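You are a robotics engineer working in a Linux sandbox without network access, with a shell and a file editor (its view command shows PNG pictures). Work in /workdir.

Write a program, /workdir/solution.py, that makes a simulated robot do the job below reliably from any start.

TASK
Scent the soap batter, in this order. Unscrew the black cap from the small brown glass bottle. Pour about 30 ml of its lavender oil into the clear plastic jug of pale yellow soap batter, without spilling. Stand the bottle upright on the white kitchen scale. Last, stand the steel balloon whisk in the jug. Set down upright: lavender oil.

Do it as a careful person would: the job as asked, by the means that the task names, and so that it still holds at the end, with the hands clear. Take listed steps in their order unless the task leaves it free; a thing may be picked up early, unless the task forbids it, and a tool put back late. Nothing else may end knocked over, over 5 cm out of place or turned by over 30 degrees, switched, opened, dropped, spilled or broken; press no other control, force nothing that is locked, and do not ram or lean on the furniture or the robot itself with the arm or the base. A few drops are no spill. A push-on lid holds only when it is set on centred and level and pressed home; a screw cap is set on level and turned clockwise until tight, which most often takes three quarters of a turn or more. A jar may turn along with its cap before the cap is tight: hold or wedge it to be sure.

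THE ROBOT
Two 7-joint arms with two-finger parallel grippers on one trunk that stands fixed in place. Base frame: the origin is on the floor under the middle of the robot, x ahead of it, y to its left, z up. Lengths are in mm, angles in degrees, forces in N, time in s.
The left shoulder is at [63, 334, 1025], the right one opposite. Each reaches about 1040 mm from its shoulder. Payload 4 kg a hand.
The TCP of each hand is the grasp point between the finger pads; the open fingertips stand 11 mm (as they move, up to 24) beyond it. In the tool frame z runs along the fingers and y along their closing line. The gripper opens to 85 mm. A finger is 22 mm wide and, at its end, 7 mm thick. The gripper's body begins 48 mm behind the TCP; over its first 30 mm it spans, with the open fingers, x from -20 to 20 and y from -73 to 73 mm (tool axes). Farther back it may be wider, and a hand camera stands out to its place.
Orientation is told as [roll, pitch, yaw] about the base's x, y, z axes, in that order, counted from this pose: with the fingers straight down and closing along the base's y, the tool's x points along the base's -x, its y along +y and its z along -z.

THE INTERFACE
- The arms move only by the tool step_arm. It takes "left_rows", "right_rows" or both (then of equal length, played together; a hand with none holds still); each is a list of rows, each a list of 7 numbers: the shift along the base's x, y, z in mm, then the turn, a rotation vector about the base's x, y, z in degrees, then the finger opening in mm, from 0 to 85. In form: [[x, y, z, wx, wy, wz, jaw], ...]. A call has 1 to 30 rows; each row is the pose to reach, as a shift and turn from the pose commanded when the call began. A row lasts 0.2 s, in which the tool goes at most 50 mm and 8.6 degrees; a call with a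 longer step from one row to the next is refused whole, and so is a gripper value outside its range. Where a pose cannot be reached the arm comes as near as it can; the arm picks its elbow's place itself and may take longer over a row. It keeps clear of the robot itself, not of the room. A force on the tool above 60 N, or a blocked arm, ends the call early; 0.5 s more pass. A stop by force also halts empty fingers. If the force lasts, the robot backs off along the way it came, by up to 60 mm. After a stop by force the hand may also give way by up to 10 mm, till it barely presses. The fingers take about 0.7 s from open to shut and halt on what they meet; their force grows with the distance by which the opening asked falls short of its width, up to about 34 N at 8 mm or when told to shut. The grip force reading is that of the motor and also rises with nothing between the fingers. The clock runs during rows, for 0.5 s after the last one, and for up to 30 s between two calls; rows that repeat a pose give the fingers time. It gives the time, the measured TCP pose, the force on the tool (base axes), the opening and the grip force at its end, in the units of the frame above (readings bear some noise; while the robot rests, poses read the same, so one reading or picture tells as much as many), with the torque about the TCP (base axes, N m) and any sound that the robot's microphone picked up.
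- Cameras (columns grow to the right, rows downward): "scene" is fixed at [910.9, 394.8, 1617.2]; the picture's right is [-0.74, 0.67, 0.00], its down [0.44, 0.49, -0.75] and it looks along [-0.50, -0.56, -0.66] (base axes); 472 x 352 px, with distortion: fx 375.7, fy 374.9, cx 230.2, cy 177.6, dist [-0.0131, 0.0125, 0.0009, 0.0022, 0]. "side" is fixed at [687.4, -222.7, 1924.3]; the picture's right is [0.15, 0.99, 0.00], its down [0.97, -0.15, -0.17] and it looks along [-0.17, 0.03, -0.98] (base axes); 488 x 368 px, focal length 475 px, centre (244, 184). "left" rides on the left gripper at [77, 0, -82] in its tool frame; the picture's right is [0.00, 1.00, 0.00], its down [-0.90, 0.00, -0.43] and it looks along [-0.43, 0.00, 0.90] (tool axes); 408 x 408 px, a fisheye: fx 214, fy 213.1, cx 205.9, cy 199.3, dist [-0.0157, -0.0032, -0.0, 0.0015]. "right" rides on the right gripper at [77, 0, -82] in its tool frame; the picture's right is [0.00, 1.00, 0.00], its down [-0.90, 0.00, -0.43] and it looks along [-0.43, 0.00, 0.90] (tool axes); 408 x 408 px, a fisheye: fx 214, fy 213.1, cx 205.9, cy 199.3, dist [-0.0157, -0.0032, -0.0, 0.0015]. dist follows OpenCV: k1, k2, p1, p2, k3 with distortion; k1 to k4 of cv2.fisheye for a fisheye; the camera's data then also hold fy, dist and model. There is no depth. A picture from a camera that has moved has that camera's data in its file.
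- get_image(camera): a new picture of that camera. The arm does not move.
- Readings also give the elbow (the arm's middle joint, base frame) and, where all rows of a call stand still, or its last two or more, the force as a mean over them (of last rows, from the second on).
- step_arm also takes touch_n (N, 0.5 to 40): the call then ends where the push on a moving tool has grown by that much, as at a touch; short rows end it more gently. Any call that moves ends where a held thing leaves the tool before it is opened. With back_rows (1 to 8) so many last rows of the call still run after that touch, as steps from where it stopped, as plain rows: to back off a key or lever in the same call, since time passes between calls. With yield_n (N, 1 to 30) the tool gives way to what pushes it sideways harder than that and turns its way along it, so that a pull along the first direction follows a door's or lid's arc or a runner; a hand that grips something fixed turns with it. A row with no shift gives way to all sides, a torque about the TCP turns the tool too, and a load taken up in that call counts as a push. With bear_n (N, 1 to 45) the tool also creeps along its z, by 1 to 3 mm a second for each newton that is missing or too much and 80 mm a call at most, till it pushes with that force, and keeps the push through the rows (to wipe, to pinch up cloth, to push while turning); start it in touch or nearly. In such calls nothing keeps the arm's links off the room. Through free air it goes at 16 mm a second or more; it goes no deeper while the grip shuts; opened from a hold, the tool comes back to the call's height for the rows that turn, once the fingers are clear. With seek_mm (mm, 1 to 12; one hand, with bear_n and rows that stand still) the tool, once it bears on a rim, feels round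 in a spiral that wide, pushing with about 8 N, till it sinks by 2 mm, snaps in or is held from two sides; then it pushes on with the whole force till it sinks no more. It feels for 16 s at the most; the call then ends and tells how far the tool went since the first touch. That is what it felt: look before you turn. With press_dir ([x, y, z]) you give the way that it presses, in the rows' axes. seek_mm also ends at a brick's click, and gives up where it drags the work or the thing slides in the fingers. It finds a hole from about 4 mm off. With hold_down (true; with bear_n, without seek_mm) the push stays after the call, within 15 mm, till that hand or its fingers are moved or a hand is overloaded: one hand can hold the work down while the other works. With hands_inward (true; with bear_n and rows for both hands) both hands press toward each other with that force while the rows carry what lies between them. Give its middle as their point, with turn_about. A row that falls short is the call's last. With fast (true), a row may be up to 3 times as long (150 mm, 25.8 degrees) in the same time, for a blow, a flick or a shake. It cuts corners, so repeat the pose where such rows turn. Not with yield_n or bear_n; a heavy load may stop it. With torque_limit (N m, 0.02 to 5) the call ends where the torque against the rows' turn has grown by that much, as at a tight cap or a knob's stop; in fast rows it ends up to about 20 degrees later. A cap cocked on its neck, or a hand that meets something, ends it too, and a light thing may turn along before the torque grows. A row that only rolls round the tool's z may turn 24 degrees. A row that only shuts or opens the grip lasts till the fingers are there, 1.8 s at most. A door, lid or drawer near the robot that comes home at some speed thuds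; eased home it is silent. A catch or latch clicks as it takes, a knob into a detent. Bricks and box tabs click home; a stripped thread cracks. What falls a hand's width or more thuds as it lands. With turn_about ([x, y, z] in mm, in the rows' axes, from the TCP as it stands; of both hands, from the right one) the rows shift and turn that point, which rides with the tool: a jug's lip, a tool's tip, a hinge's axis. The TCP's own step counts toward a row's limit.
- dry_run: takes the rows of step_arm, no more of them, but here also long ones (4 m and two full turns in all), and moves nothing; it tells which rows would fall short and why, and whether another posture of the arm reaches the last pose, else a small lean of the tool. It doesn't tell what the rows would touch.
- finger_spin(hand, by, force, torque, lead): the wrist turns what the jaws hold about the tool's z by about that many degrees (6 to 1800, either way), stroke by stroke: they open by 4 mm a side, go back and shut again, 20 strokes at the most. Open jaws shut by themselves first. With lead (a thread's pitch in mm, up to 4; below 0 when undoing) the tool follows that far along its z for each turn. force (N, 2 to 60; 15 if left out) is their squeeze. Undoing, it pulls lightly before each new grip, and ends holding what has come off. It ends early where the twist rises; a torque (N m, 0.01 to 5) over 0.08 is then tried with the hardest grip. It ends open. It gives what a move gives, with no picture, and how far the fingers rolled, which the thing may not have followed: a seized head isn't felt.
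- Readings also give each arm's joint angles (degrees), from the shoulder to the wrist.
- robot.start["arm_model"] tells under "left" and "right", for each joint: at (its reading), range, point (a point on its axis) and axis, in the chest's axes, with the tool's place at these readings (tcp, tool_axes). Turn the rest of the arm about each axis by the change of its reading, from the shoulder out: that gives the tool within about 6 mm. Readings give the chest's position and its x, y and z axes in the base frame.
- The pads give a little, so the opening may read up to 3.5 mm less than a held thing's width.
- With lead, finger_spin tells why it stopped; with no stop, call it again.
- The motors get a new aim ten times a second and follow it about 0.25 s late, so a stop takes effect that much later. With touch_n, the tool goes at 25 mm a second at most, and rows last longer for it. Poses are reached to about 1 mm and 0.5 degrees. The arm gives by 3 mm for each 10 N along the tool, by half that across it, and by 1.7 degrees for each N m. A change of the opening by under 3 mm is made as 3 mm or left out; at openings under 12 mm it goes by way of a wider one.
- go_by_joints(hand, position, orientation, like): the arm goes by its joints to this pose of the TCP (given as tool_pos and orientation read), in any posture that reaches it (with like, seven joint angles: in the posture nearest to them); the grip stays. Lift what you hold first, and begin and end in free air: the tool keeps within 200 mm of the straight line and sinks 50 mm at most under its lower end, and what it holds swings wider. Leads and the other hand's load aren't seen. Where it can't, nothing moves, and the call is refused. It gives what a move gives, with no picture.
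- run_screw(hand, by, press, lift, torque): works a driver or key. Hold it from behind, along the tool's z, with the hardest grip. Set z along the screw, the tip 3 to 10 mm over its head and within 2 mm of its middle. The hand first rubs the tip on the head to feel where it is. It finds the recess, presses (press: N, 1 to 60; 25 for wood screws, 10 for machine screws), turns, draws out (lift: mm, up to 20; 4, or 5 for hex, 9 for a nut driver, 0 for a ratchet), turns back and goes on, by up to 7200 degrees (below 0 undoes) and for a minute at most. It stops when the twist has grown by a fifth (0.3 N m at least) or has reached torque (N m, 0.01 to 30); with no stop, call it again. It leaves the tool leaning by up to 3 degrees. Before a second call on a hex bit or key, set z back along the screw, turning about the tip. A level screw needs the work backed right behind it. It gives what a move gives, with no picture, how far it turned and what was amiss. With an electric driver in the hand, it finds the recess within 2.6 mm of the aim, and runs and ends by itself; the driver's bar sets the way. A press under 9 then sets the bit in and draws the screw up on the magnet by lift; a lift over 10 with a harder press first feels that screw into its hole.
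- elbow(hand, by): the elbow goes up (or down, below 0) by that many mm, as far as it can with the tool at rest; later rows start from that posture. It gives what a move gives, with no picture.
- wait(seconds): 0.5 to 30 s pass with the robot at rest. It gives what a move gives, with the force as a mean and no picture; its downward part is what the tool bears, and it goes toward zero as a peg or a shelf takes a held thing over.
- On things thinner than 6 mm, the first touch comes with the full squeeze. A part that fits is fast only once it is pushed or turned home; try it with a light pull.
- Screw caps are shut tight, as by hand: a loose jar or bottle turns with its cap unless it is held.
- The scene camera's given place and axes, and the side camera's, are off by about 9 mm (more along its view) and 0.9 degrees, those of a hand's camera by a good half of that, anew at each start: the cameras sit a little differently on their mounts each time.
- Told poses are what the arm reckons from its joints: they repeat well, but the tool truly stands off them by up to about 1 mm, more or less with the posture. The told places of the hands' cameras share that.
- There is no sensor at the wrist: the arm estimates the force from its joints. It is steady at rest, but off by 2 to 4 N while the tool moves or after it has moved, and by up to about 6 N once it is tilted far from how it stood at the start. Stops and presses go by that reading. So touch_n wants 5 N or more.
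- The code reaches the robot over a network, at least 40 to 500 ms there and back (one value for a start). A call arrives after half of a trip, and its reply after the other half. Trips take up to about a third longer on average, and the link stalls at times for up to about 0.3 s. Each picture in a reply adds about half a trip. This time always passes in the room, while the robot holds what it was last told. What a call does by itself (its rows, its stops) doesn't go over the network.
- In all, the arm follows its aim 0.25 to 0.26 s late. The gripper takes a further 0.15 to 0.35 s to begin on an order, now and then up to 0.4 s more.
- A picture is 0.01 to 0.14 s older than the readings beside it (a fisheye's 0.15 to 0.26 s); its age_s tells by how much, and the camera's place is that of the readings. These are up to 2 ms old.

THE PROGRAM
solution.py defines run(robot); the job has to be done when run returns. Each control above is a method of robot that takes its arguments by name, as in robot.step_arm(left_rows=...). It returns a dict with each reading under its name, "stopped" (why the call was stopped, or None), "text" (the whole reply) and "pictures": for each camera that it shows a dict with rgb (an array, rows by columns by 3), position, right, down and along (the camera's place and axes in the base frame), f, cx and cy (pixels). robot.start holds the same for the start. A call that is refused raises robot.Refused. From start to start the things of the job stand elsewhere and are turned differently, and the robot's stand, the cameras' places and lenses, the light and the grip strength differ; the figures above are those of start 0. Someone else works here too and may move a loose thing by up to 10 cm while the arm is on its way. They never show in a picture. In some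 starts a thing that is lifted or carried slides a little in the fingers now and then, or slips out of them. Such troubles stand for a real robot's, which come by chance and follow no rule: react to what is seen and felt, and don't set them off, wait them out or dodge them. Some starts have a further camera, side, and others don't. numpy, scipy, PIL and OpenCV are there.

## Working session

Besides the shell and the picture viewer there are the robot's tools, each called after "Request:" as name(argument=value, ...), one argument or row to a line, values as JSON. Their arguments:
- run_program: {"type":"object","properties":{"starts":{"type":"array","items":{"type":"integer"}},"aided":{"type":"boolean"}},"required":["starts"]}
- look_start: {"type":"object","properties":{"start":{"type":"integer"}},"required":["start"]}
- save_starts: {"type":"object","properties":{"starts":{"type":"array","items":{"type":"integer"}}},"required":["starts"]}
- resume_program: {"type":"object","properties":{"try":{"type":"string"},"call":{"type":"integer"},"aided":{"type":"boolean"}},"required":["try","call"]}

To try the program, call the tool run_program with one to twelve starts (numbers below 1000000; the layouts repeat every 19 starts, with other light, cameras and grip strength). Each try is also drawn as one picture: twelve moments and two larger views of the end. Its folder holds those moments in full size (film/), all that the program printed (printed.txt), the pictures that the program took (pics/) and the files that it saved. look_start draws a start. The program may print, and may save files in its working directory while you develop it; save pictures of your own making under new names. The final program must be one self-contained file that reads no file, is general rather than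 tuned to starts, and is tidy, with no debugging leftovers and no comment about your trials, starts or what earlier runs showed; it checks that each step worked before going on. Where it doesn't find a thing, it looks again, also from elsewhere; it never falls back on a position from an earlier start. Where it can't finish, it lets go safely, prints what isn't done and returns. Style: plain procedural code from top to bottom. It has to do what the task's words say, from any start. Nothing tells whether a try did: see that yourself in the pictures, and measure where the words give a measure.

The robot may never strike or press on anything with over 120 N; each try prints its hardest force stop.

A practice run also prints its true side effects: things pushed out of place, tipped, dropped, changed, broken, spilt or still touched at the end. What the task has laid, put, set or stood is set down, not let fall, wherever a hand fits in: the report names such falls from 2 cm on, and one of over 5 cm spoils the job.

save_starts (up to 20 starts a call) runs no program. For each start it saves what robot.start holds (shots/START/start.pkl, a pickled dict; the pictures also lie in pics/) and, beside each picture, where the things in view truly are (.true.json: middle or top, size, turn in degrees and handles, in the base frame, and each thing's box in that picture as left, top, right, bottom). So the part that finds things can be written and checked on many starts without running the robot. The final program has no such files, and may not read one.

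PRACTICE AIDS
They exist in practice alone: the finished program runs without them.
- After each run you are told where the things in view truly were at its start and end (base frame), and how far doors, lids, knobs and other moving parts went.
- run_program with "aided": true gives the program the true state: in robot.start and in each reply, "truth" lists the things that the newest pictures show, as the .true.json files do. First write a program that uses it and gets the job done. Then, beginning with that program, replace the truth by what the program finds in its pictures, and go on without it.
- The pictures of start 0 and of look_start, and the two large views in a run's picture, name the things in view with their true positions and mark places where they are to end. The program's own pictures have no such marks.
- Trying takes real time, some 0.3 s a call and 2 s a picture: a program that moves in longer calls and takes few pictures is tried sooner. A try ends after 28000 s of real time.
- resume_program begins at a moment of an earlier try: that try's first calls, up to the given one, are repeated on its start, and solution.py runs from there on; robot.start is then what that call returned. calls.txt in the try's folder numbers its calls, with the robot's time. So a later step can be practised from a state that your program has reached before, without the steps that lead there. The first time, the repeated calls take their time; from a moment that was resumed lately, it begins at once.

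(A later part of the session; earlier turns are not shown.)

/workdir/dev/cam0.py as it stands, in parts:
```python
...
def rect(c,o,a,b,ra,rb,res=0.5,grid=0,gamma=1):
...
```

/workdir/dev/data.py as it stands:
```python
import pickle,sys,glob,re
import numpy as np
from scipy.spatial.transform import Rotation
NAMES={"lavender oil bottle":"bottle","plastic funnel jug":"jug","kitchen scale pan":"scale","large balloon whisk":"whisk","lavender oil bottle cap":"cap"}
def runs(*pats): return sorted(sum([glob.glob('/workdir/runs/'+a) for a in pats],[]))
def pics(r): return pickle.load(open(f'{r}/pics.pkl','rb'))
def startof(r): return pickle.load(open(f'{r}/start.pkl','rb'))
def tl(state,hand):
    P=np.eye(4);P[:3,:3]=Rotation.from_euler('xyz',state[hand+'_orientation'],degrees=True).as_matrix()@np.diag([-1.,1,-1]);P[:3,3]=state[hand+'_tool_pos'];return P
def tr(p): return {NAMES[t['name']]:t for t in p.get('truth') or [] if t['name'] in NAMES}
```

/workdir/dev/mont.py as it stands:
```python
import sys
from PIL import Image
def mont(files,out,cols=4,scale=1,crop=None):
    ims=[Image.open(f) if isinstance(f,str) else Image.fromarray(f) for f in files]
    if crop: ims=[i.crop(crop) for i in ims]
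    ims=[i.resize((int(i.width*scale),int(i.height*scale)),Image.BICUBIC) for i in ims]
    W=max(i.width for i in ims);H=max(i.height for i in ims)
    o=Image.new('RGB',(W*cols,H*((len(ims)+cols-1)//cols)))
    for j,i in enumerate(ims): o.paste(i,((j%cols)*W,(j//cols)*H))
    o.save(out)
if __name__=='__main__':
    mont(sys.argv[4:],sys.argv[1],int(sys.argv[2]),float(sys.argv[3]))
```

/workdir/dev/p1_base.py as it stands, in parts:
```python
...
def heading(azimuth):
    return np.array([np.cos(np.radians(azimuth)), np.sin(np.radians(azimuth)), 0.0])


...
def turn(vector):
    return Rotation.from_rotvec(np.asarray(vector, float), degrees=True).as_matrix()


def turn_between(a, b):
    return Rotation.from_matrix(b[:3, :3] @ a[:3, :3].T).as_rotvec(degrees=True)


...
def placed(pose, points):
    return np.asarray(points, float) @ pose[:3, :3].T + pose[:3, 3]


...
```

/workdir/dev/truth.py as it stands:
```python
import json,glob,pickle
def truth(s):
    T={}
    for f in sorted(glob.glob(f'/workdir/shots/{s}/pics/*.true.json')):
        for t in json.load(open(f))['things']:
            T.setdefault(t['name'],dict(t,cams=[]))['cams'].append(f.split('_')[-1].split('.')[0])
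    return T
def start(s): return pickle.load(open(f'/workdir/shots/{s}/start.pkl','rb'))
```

```bash
cd /workdir && cat > dev/v1.py <<'E'
from data import *
from truth import start
from mont import mont
import cv2
for s in range(20):
    S=start(s); o=[]
    for h in ('left','right'):
        p=S['pictures'][h]; g=cv2.blur(p['rgb'].max(2),(3,3)); H,W=g.shape
        v,u=np.nonzero(g>40); r=np.hypot(u-p['cx'],v-p['cy'])
        T=tl(S,h); pos=T[:3,:3].T@(np.array(p['position'])-T[:3,3]); al=T[:3,:3].T@p['along']
        o.append((p.get('model'),W,H,p['f'],p['cx'],p['cy'],round(r.max()),round(r.max()/p['f'],2),pos.round(0).tolist(),al.round(2).tolist()))
    print(s,o[0],o[1][3:8])
print(p.keys())
R=runs('011*','012*')
mont([pics(r)[5]['rgb'] for r in R],'a.png',5,0.95)
mont([pics(r)[4]['rgb'] for r in R],'b.png',5,0.95)
E
cd dev && python v1.py
```

```text
0 ('fisheye', 408, 408, 214.0, 205.9, 199.3, 236, np.float64(1.1), [77.0, -1.0, -81.0], [-0.43, 0.0, 0.9]) (214.0, 205.9, 199.3, 236, np.float64(1.1))
1 ('fisheye', 408, 408, 214.0, 205.9, 199.3, 236, np.float64(1.1), [77.0, -1.0, -81.0], [-0.43, 0.0, 0.9]) (214.0, 205.9, 199.3, 236, np.float64(1.1))
2 ('fisheye', 408, 408, 214.0, 205.9, 199.3, 236, np.float64(1.1), [76.0, -0.0, -81.0], [-0.43, 0.0, 0.9]) (214.0, 205.9, 199.3, 235, np.float64(1.1))
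3 ('fisheye', 408, 408, 214.0, 205.9, 199.3, 236, np.float64(1.1), [77.0, 0.0, -81.0], [-0.43, 0.0, 0.9]) (214.0, 205.9, 199.3, 236, np.float64(1.1))
4 ('fisheye', 408, 408, 214.0, 205.9, 199.3, 236, np.float64(1.1), [78.0, -1.0, -81.0], [-0.43, -0.0, 0.9]) (214.0, 205.9, 199.3, 236, np.float64(1.1))
5 ('fisheye', 408, 408, 214.0, 205.9, 199.3, 236, np.float64(1.1), [76.0, 1.0, -81.0], [-0.43, -0.0, 0.9]) (214.0, 205.9, 199.3, 236, np.float64(1.1))
6 ('fisheye', 408, 408, 214.0, 205.9, 199.3, 236, np.float64(1.1), [77.0, 1.0, -81.0], [-0.43, -0.0, 0.9]) (214.0, 205.9, 199.3, 236, np.float64(1.1))
7 ('fisheye', 408, 408, 214.0, 205.9, 199.3, 236, np.float64(1.1), [76.0, -1.0, -81.0], [-0.43, -0.0, 0.9]) (214.0, 205.9, 199.3, 236, np.float64(1.1))
8 ('fisheye', 408, 408, 214.0, 205.9, 199.3, 236, np.float64(1.1), [78.0, 0.0, -81.0], [-0.43, -0.0, 0.9]) (214.0, 205.9, 199.3, 236, np.float64(1.1))
9 ('fisheye', 408, 408, 214.0, 205.9, 199.3, 236, np.float64(1.11), [77.0, -1.0, -81.0], [-0.43, 0.0, 0.9]) (214.0, 205.9, 199.3, 235, np.float64(1.1))
10 ('fisheye', 408, 408, 214.0, 205.9, 199.3, 236, np.float64(1.1), [76.0, -0.0, -81.0], [-0.43, -0.0, 0.9]) (214.0, 205.9, 199.3, 235, np.float64(1.1))
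11 ('fisheye', 408, 408, 214.0, 205.9, 199.3, 236, np.float64(1.1), [78.0, -0.0, -81.0], [-0.43, -0.0, 0.9]) (214.0, 205.9, 199.3, 236, np.float64(1.1))
12 ('fisheye', 408, 408, 214.0, 205.9, 199.3, 236, np.float64(1.1), [76.0, 1.0, -81.0], [-0.43, -0.0, 0.9]) (214.0, 205.9, 199.3, 236, np.float64(1.1))
13 ('fisheye', 408, 408, 214.0, 205.9, 199.3, 236, np.float64(1.1), [77.0, -1.0, -81.0], [-0.43, -0.0, 0.9]) (214.0, 205.9, 199.3, 236, np.float64(1.1))
14 ('fisheye', 408, 408, 214.0, 205.9, 199.3, 236, np.float64(1.1), [77.0, -0.0, -81.0], [-0.43, 0.0, 0.9]) (214.0, 205.9, 199.3, 236, np.float64(1.1))
15 ('fisheye', 408, 408, 214.0, 205.9, 199.3, 236, np.float64(1.1), [77.0, -0.0, -81.0], [-0.43, -0.0, 0.9]) (214.0, 205.9, 199.3, 236, np.float64(1.1))
16 ('fisheye', 408, 408, 214.0, 205.9, 199.3, 236, np.float64(1.11), [76.0, -0.0, -81.0], [-0.43, 0.0, 0.9]) (214.0, 205.9, 199.3, 236, np.float64(1.1))
17 ('fisheye', 408, 408, 214.0, 205.9, 199.3, 236, np.float64(1.1), [77.0, -1.0, -81.0], [-0.43, -0.0, 0.9]) (214.0, 205.9, 199.3, 236, np.float64(1.1))
18 ('fisheye', 408, 408, 214.0, 205.9, 199.3, 236, np.float64(1.11), [76.0, -0.0, -81.0], [-0.43, -0.0, 0.9]) (214.0, 205.9, 199.3, 235, np.float64(1.1))
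19 ('fisheye', 408, 408, 214.0, 205.9, 199.3, 235, np.float64(1.1), [78.0, -0.0, -81.0], [-0.43, -0.0, 0.9]) (214.0, 205.9, 199.3, 236, np.float64(1.1))
dict_keys(['position', 'right', 'down', 'along', 'f', 'cx', 'cy', 'fy', 'dist', 'model', 'age_s', 'rgb'])
```

View /workdir/dev/a.png

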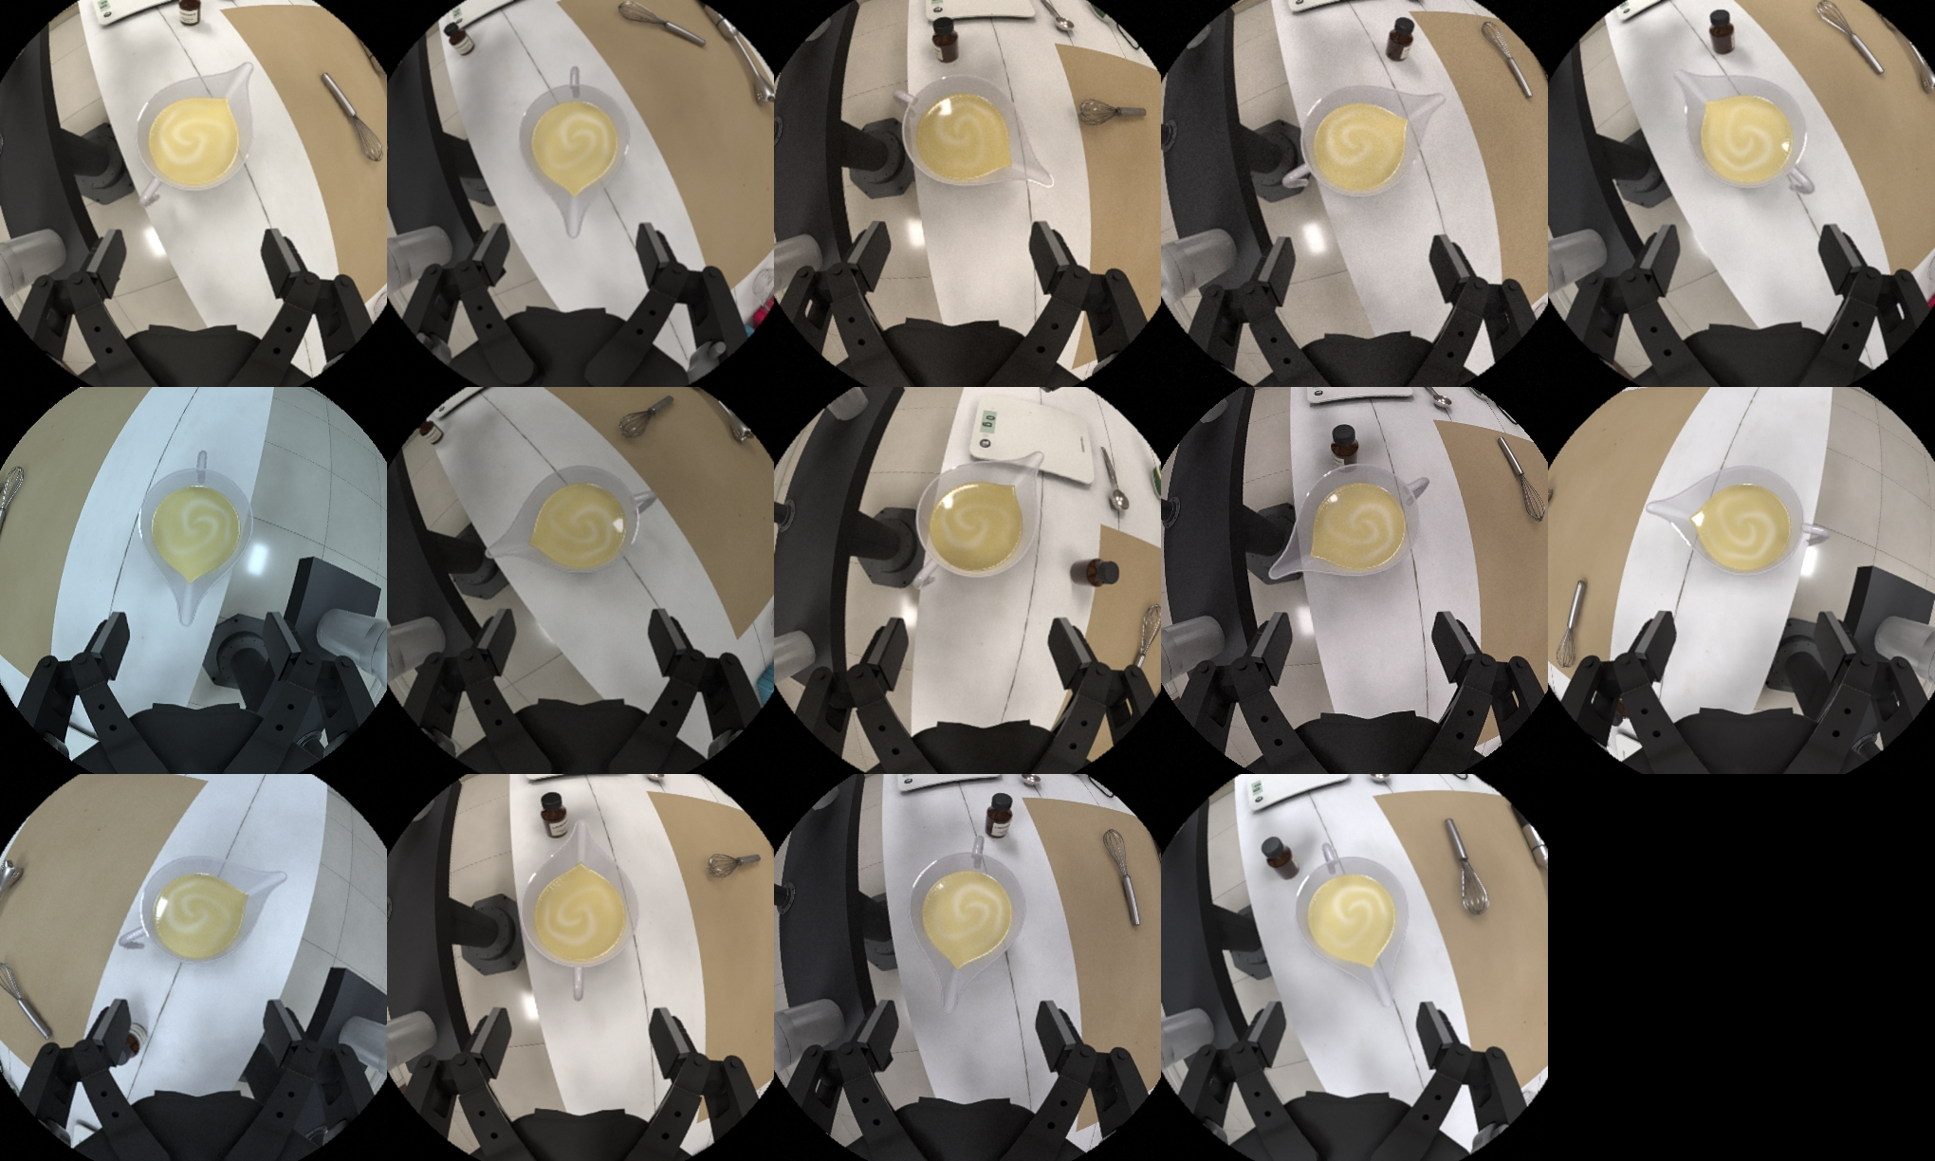

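View /workdir/dev/b.png

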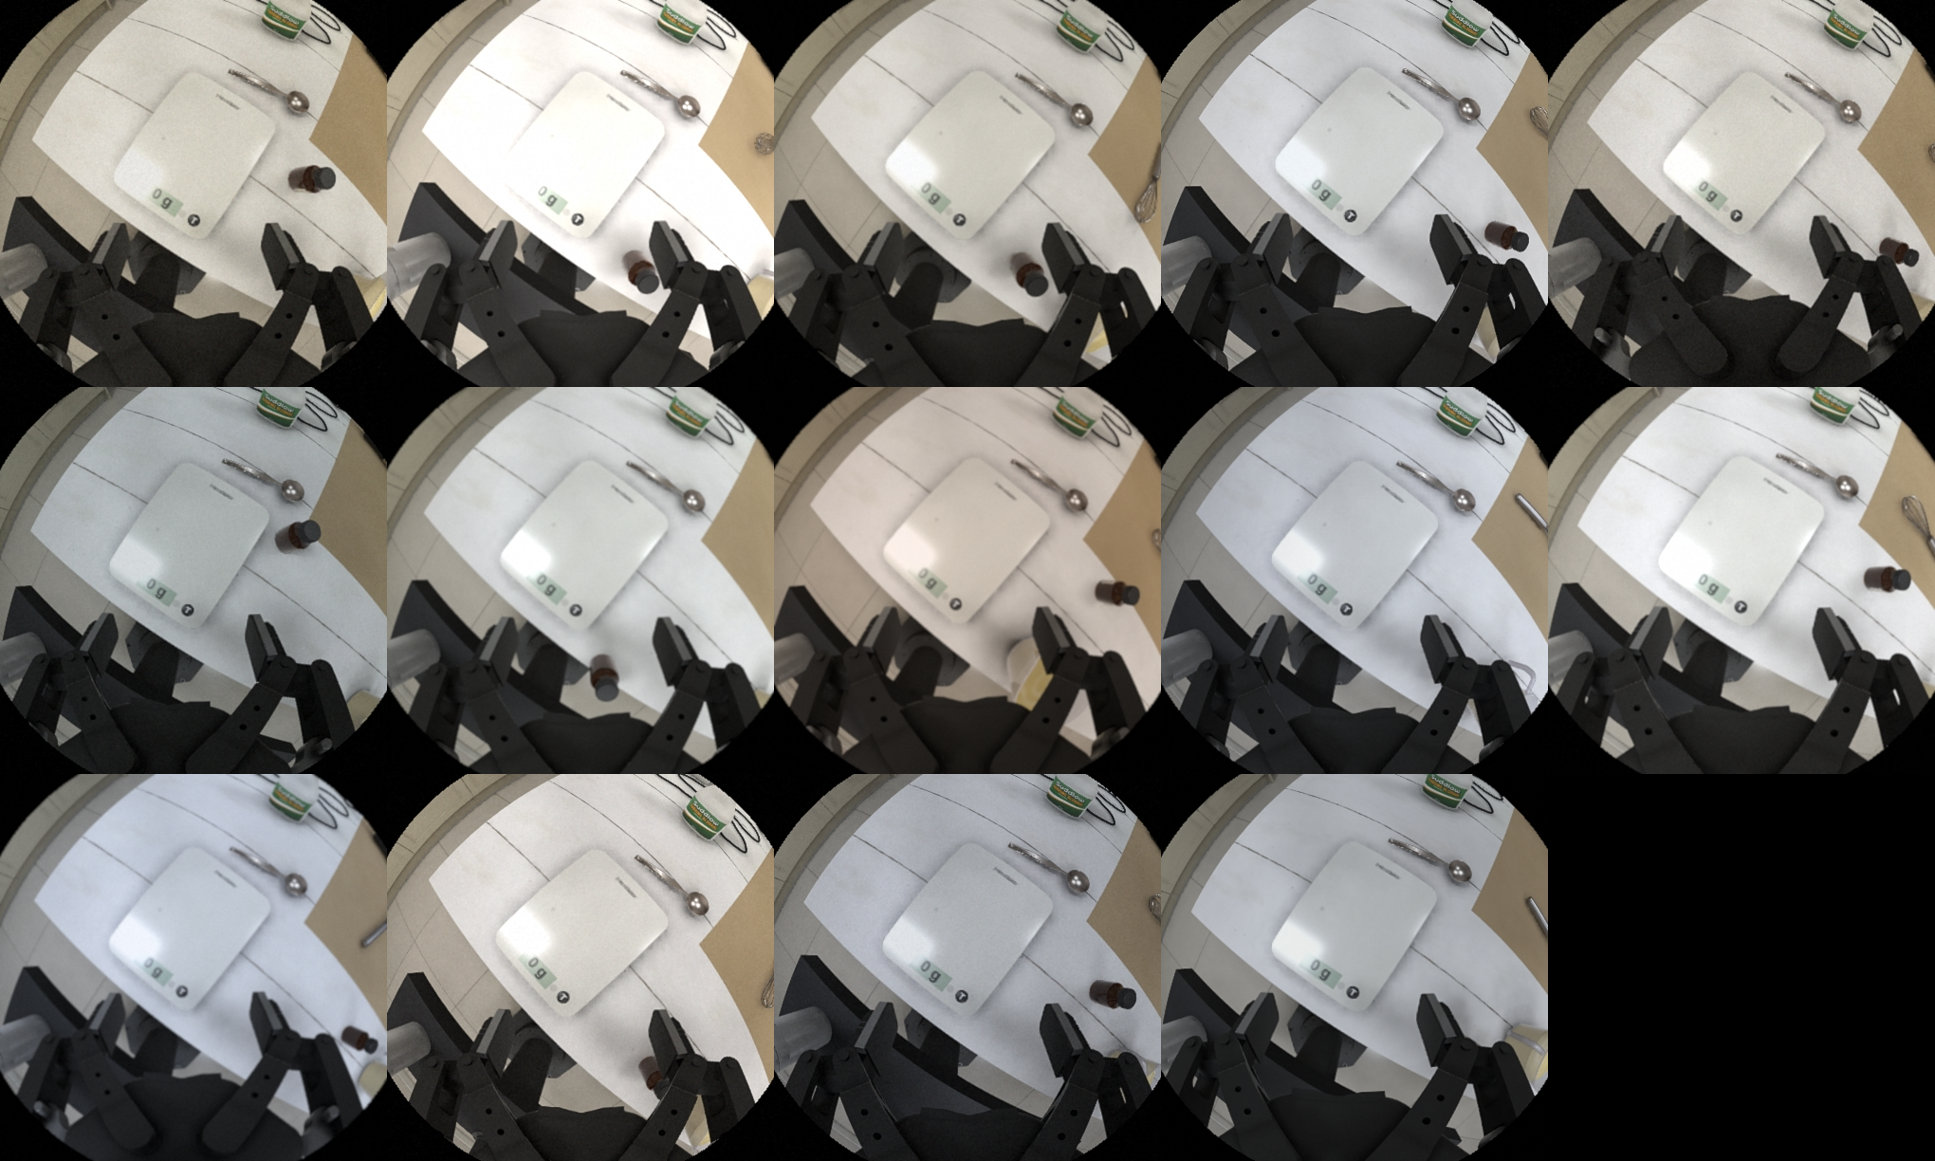

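```bash
cd /workdir && cat > dev/c1.py <<'E'
from data import *
from p1_base import *
from mont import mont
import time
np.set_printoptions(precision=1,suppress=True,linewidth=220)
def project(view, points):
    x, y, z = np.moveaxis((points - view["eye"]) @ view["axes"], -1, 0)
    off_axis = np.hypot(x, y) + 1e-9
    angle = np.minimum(np.arctan2(off_axis, z), 1.6)
    spread = angle * np.polyval([*view["dist"][::-1], 1.0], angle ** 2) / off_axis
    return np.stack([view["fy"] * y * spread + view["cy"], view["f"] * x * spread + view["cx"]])
def sample(view, image, points):
    return ndimage.map_coordinates(image, project(view, points), order=1, cval=np.nan)
OUT=np.array([[11,49.5,-15],[11,49.5,11],[11,42.5,11],[-11,42.5,11],[-11,42.5,-22]])
def calib(p,hand,draw=False):
    T=tl(p['state'],hand); half=p['state'][hand+'_gripper_width']/2-42.5
    eye=placed(np.linalg.inv(T),p['position']); axes=T[:3,:3].T@np.column_stack([p['right'],p['down'],p['along']])
    g=p['rgb'].max(2).astype(np.float32)
    pts=[];nr=[]
    for side in (1,-1):
        c=(OUT+[0,0*half,0])*[1,side,1]
        for a,b in zip(c[:-1],c[1:]):
            q=np.linspace(a,b,10)[1:-1]; n=side*np.cross(b-a,a-eye); pts.append(q); nr.append(np.tile(n/np.linalg.norm(n),(8,1)))
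    pts=np.vstack(pts);nr=np.vstack(nr)
    def V(m): return dict(p,eye=eye+m[:3],axes=axes@turn([0,0,m[3]]))
    m=np.zeros(4)
    for blur in (6,3,1.5,0.8):
        im=cv2.GaussianBlur(g,(0,0),blur); d=0.5*blur
        f=lambda m:np.mean(sample(V(m),im,pts+d*nr)-sample(V(m),im,pts-d*nr))
        r=optimize.minimize(f,m,method='Nelder-Mead',options=dict(initial_simplex=m+np.vstack([np.zeros(4),np.diag([1,1,1,.2])*blur/2]),xatol=.02,fatol=.01)); m=r.x
    if draw:
        im=cv2.resize(p['rgb'],None,fx=4,fy=4,interpolation=cv2.INTER_CUBIC)
        for v,u in project(V(m),pts).T: cv2.circle(im,(int(4*u+2),int(4*v+2)),1,(255,0,0),-1)
        for v,u in project(V(m),pts+2*nr).T: cv2.circle(im,(int(4*u+2),int(4*v+2)),1,(0,255,0),-1)
        return m,r.fun,im[880:1280,300:1340]
    return m,r.fun
if __name__=='__main__':
    ims=[]
    for r in runs('011*','012*'):
        P=pics(r); t=time.time()
        a=[calib(P[i],'right') for i in (1,5,46,47,48) if i<len(P)]; b=[calib(P[i],'left') for i in (2,4)]
        print(r[-2:],*[f'{m}{f:.0f}' for m,f in a],'|',*[f'{m}{f:.0f}' for m,f in b],round(time.time()-t,1))
        if len(P)>47 and len(ims)<6: ims.append(calib(P[47],'right',True)[2])
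    mont(ims,'a.png',2,0.9)
E
cd dev && python c1.py
```

```text
t1 [-0.3  5.2  7.3  0.8]-27 [1.7 2.3 2.4 0.6]-35 [1.9 3.1 2.4 0.1]-36 [1.6 1.6 3.1 0.2]-36 [1.9 1.9 1.8 0.2]-29 | [ 2.8 -0.6 -3.6 -0. ]-38 [ 0.3 -0.7 -3.1 -1.7]-20 0.3
t5 [ 5.   6.6 -6.9  0.7]-31 [ 5.8  7.4 -6.7  0.9]-29 [ 4.7  7.3 -6.7  0.4]-28 [ 4.2  6.8 -6.7  0.4]-36 [ 4.7  6.2 -8.   0.4]-26 | [-0.  -0.2 -3.8  0. ]-41 [ 0.4 -0.5 -4.7  0.2]-33 0.4
21 [-6.8  5.9  2.6 -0. ]-27 [-3.1  5.9  3.3  0.4]-36 [-3.4  6.1  2.2  0.1]-28 [-4.1  6.4  2.9  0.6]-43 [-4.   6.4  3.   0.6]-27 | [-4.1 -1.2  1.1 -0. ]-31 [-4.6 -2.6  1.  -3. ]-21 0.3
23 [ 9.9 -6.1 -0.   0.9]-28 [ 7.  -3.7  4.8  0.7]-33 [ 7.2 -4.2  4.5  0.7]-26 [ 5.2 -3.2  5.3  0.8]-39 [ 4.9 -2.9  5.1  0.6]-26 | [-5.7 -2.9 -2.3 -0.4]-38 [-5.6 -3.5 -2.5 -0.3]-31 0.3
25 [-5.  -3.  10.4 -0.1]-24 [-1.2 -3.4  4.2  0. ]-32 [-1.4 -3.5  4.3 -0.1]-29 [-2.4 -4.3  4.7  0. ]-40 [-2.1 -3.9  4.7  0. ]-27 | [  1.3  -2.4 -12.6   0. ]-42 [-1.5 -0.7 -7.8  0.1]-24 0.3
26 [ 1.9 -1.2 -1.1  0.3]-30 [ 4.1  1.5 -5.1 -0.4]-33 [ 1.9 -1.  -1.1 -0.1]-21 [-1.5 -3.7  4.2 -1.8]-25 [ 5.8  0.9 -5.  -0.5]-21 | [ 6.5 10.9 -5.4  0.1]-27 [ 6.  10.7 -5.8  0.4]-25 0.3
27 [ 0.3 -0.2 -3.   0.4]-26 [ 0.7 -0.4 -2.2  0.1]-25 | [ 4.2 -1.   1.6 -0. ]-31 [0.5 0.7 5.4 0.5]-22 0.2
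28 [ 3.1 -8.6  1.3 -1.1]-26 [-0.2 -6.1  7.2 -0.1]-41 [-0.5 -5.6  6.  -0.5]-38 [ 0.9 -4.9  7.3 -0.3]-40 [ 1.7 -5.3  6.6 -0.3]-30 | [-2.   1.9 -5.3  0.1]-26 [-2.5  7.4  5.4  3.8]-25 0.3
29 [-5.2 -1.8  7.8  0. ]-30 [-1.7 -4.5  5.2  0.3]-35 [-4.4 -2.8  6.3  1.5]-29 [-1.3 -4.5  4.8 -0.5]-29 [-0.5 -3.8  4.2 -0.1]-26 | [ 4.7  2.1 -0.6  0.1]-36 [2.7 2.9 1.  0.2]-23 0.3
30 [-4.7  1.7  6.8 -0.2]-26 [-0.6 -0.4  3.1 -0.7]-32 [-2.2 -1.4  2.5 -0.4]-37 [-0.5 -0.5  3.7 -0.4]-38 [-0.8 -0.6  3.9 -0.3]-28 | [-3.4  0.9  3.3 -0.3]-38 [-4.8  0.5  2.5 -2.1]-27 0.3
31 [ 3.  -0.2 -1.3  0.1]-32 [ 3.9 -0.8 -0.8 -0.3]-31 [ 2.  -0.8 -2.  -0.3]-35 [ 2.9 -2.3 -1.5 -0.9]-21 [ 2.7 -1.8 -1.7 -0.3]-23 | [  3.2   5.2 -10.7   0.7]-32 [  2.8   4.8 -11.1  -0.8]-21 0.3
32 [6.  0.1 1.9 0.5]-24 [2.7 0.9 5.8 0.2]-33 [2.9 1.6 5.  0. ]-33 | [7.6 0.6 2.9 0.1]-29 [ 3.2  6.4 11.5  3.3]-28 0.2
33 [0.4 2.1 3.  0.1]-34 [-0.1  2.   2.7  0.2]-33 [-0.1  2.4  3.2 -0.2]-25 [ 0.6  1.3  3.3 -0.1]-33 [1.3 2.1 3.1 0.1]-24 | [-1.1 -0.4  6.7 -0.3]-37 [-0.6 -0.7  7.  -0.2]-27 0.3
34 [ 5.7  4.1 -1.9  0.2]-34 [ 4.6  4.8 -1.4  0.2]-34 [ 4.4  5.  -1.4 -0.1]-31 [-0.4 10.   8.5  3.9]-28 [ 4.2  4.7 -1.4 -0. ]-30 | [-3.6  5.1  1.  -0.1]-33 [-2.6  4.9  0.9  0.1]-29 0.3
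```

View /workdir/dev/a.png

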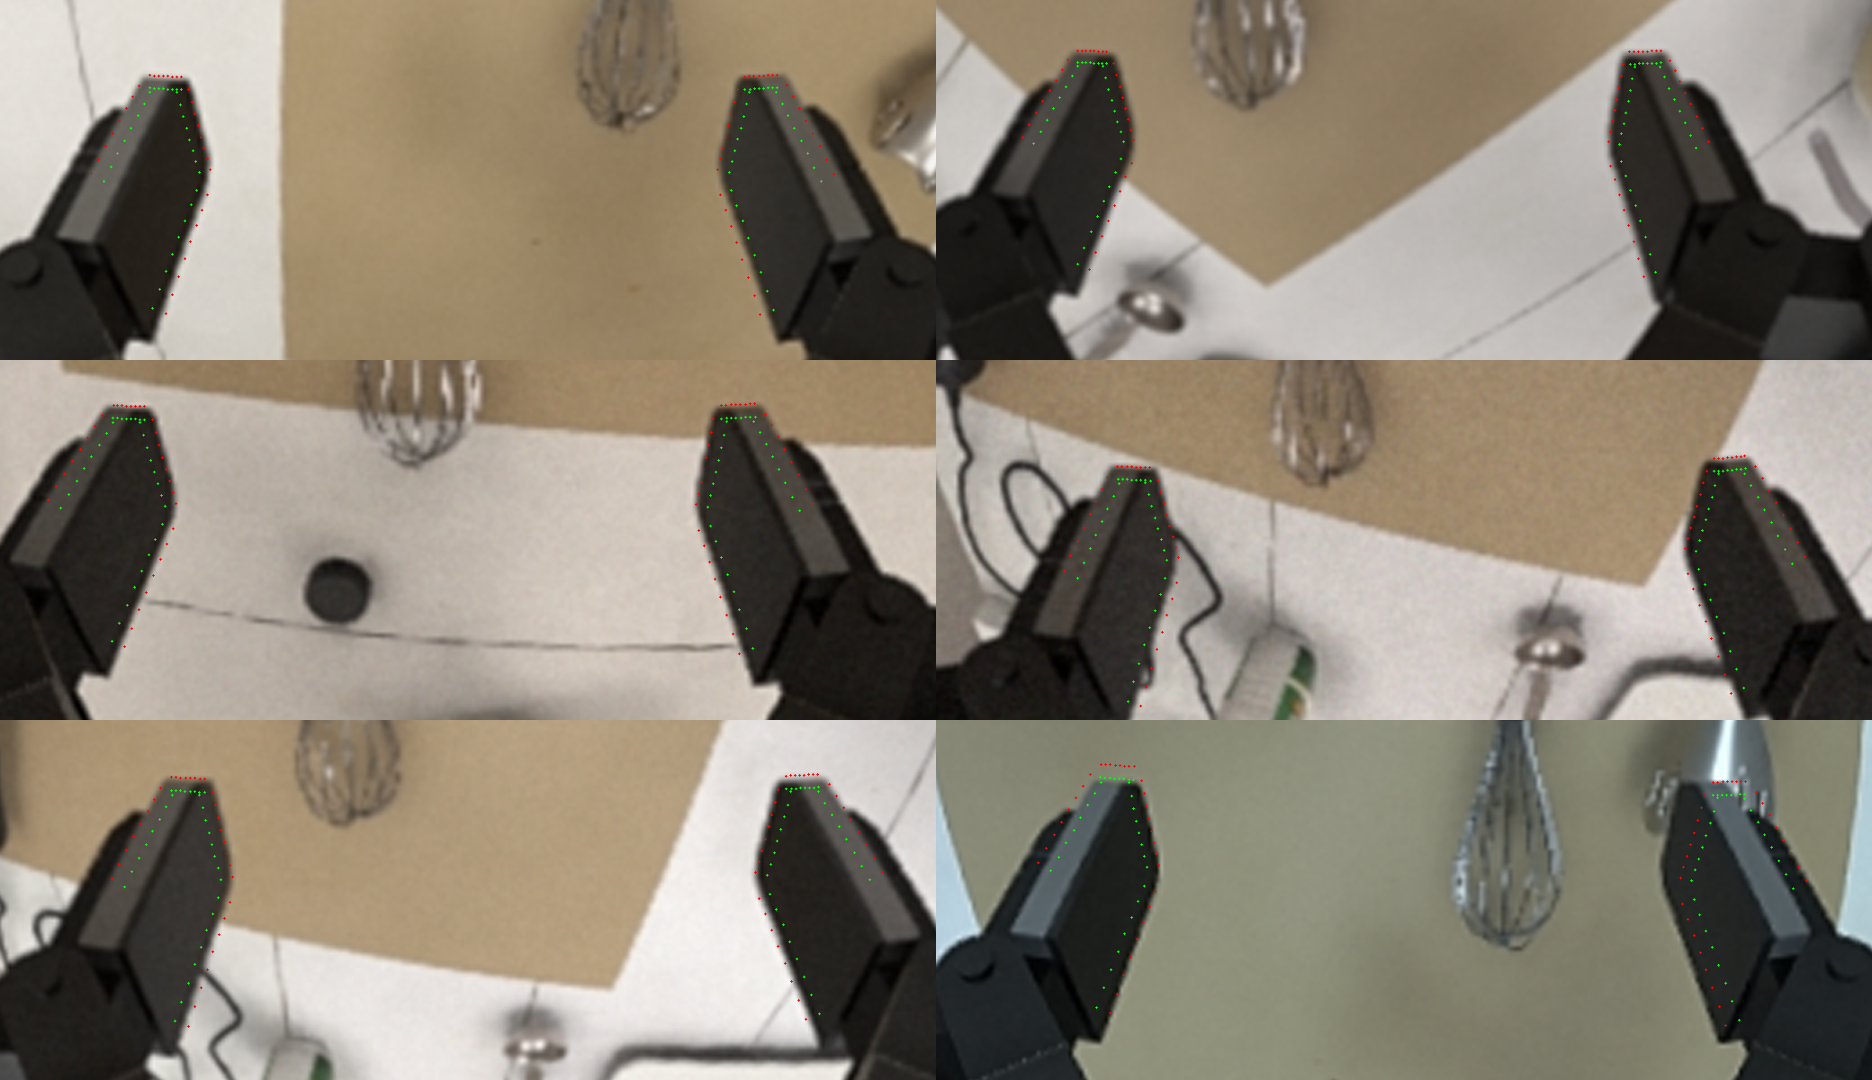

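```bash
cd /workdir/dev && cat > v1.py <<'E'
from c1 import *
from cam0 import rect
for r in runs('012*')[:3]:
    P=pics(r)
    print([placed(np.linalg.inv(tl(p['state'],p['cam'])),p['position']).round(1).tolist() for p in P[:16] if p['cam']=='left'])
    print([turn_between(tl(p['state'],p['cam'])[:3,:3].T@np.column_stack([p['right'],p['down'],p['along']]),tl(P[2]['state'],p['cam'])[:3,:3].T@np.column_stack([P[2]['right'],P[2]['down'],P[2]['along']])).round(2).tolist() for p in P[:16] if p['cam']=='left'])
acc={'scale':[],'jug':[],'whisk':[]}
for r in runs('011*','012*'):
    P=pics(r)
    for i,n,hand,ci in ((4,'scale','left',2),(5,'jug','right',5),(47,'whisk','right',5)):
        if i>=len(P): continue
        p=P[i]; m,_=calib(P[ci],hand); T=tl(p['state'],hand); t=tr(p)[n]
        c=dict(p,position=np.array(p['position'])+T[:3,:3]@m[:3])
        o=np.array(t.get('centre',t.get('top'))); a=t['yaw']
        if n=='scale': a+=90; o-=18*heading(a)
        if n=='jug': o+=5*heading(a); o[2]=885
        if n=='whisk': o[2]=814
        acc[n].append(rect(c,o,heading(a),heading(a-90),(-130,130),(-100,100),.4,grid=20))
mont([np.mean(acc[n],0).astype(np.uint8) for n in acc]+[acc[n][3] for n in acc],'a.png',3,1)
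E
python v1.py
```

```text
[[76.3, -0.9, -81.3], [76.8, -0.8, -81.3], [76.5, 0.6, -81.6], [76.3, 0.8, -81.7], [76.2, 0.9, -82.0], [76.0, 1.0, -81.9], [76.1, 0.2, -82.2], [76.1, 0.2, -82.1], [76.1, 0.3, -81.9], [76.0, -0.4, -81.7]]
[[0.0, 0.0, -0.0], [0.09, -0.02, 0.05], [0.02, 0.22, -0.1], [0.0, 0.22, -0.09], [-0.06, 0.16, -0.11], [-0.02, 0.16, -0.11], [-0.03, 0.16, -0.08], [0.01, 0.17, -0.13], [-0.1, 0.15, -0.12], [-0.06, 0.12, -0.1]]
[[76.8, -0.7, -81.0], [77.1, -0.5, -80.9], [76.7, -0.2, -81.9], [76.5, -0.3, -81.7], [76.6, 0.0, -82.3], [76.6, -0.0, -81.8], [76.5, -0.2, -81.8], [76.3, -0.2, -81.9], [76.0, -0.3, -81.9], [76.4, -0.1, -82.0]]
[[-0.0, 0.0, -0.0], [0.04, 0.06, -0.05], [-0.12, -0.05, -0.15], [-0.19, 0.03, -0.1], [-0.22, 0.03, -0.17], [-0.12, 0.01, -0.18], [-0.21, -0.06, -0.12], [-0.12, 0.03, -0.14], [-0.2, -0.09, -0.15], [-0.23, 0.02, -0.16]]
[[77.5, -0.1, -80.6], [77.3, 0.1, -81.0], [76.6, -1.2, -81.1], [76.5, -1.1, -81.8], [76.0, -0.8, -81.6], [76.2, -0.7, -81.6], [76.4, -0.9, -81.3], [76.4, -0.6, -81.5], [76.1, -0.9, -81.4], [75.7, -0.1, -81.1]]
[[-0.0, -0.0, -0.0], [-0.04, -0.09, -0.01], [0.08, 0.02, 0.03], [-0.01, -0.02, 0.04], [-0.01, 0.03, 0.05], [-0.04, 0.03, 0.05], [-0.03, 0.0, 0.06], [0.06, 0.02, 0.02], [0.07, -0.0, 0.02], [0.06, -0.09, 0.02]]
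```

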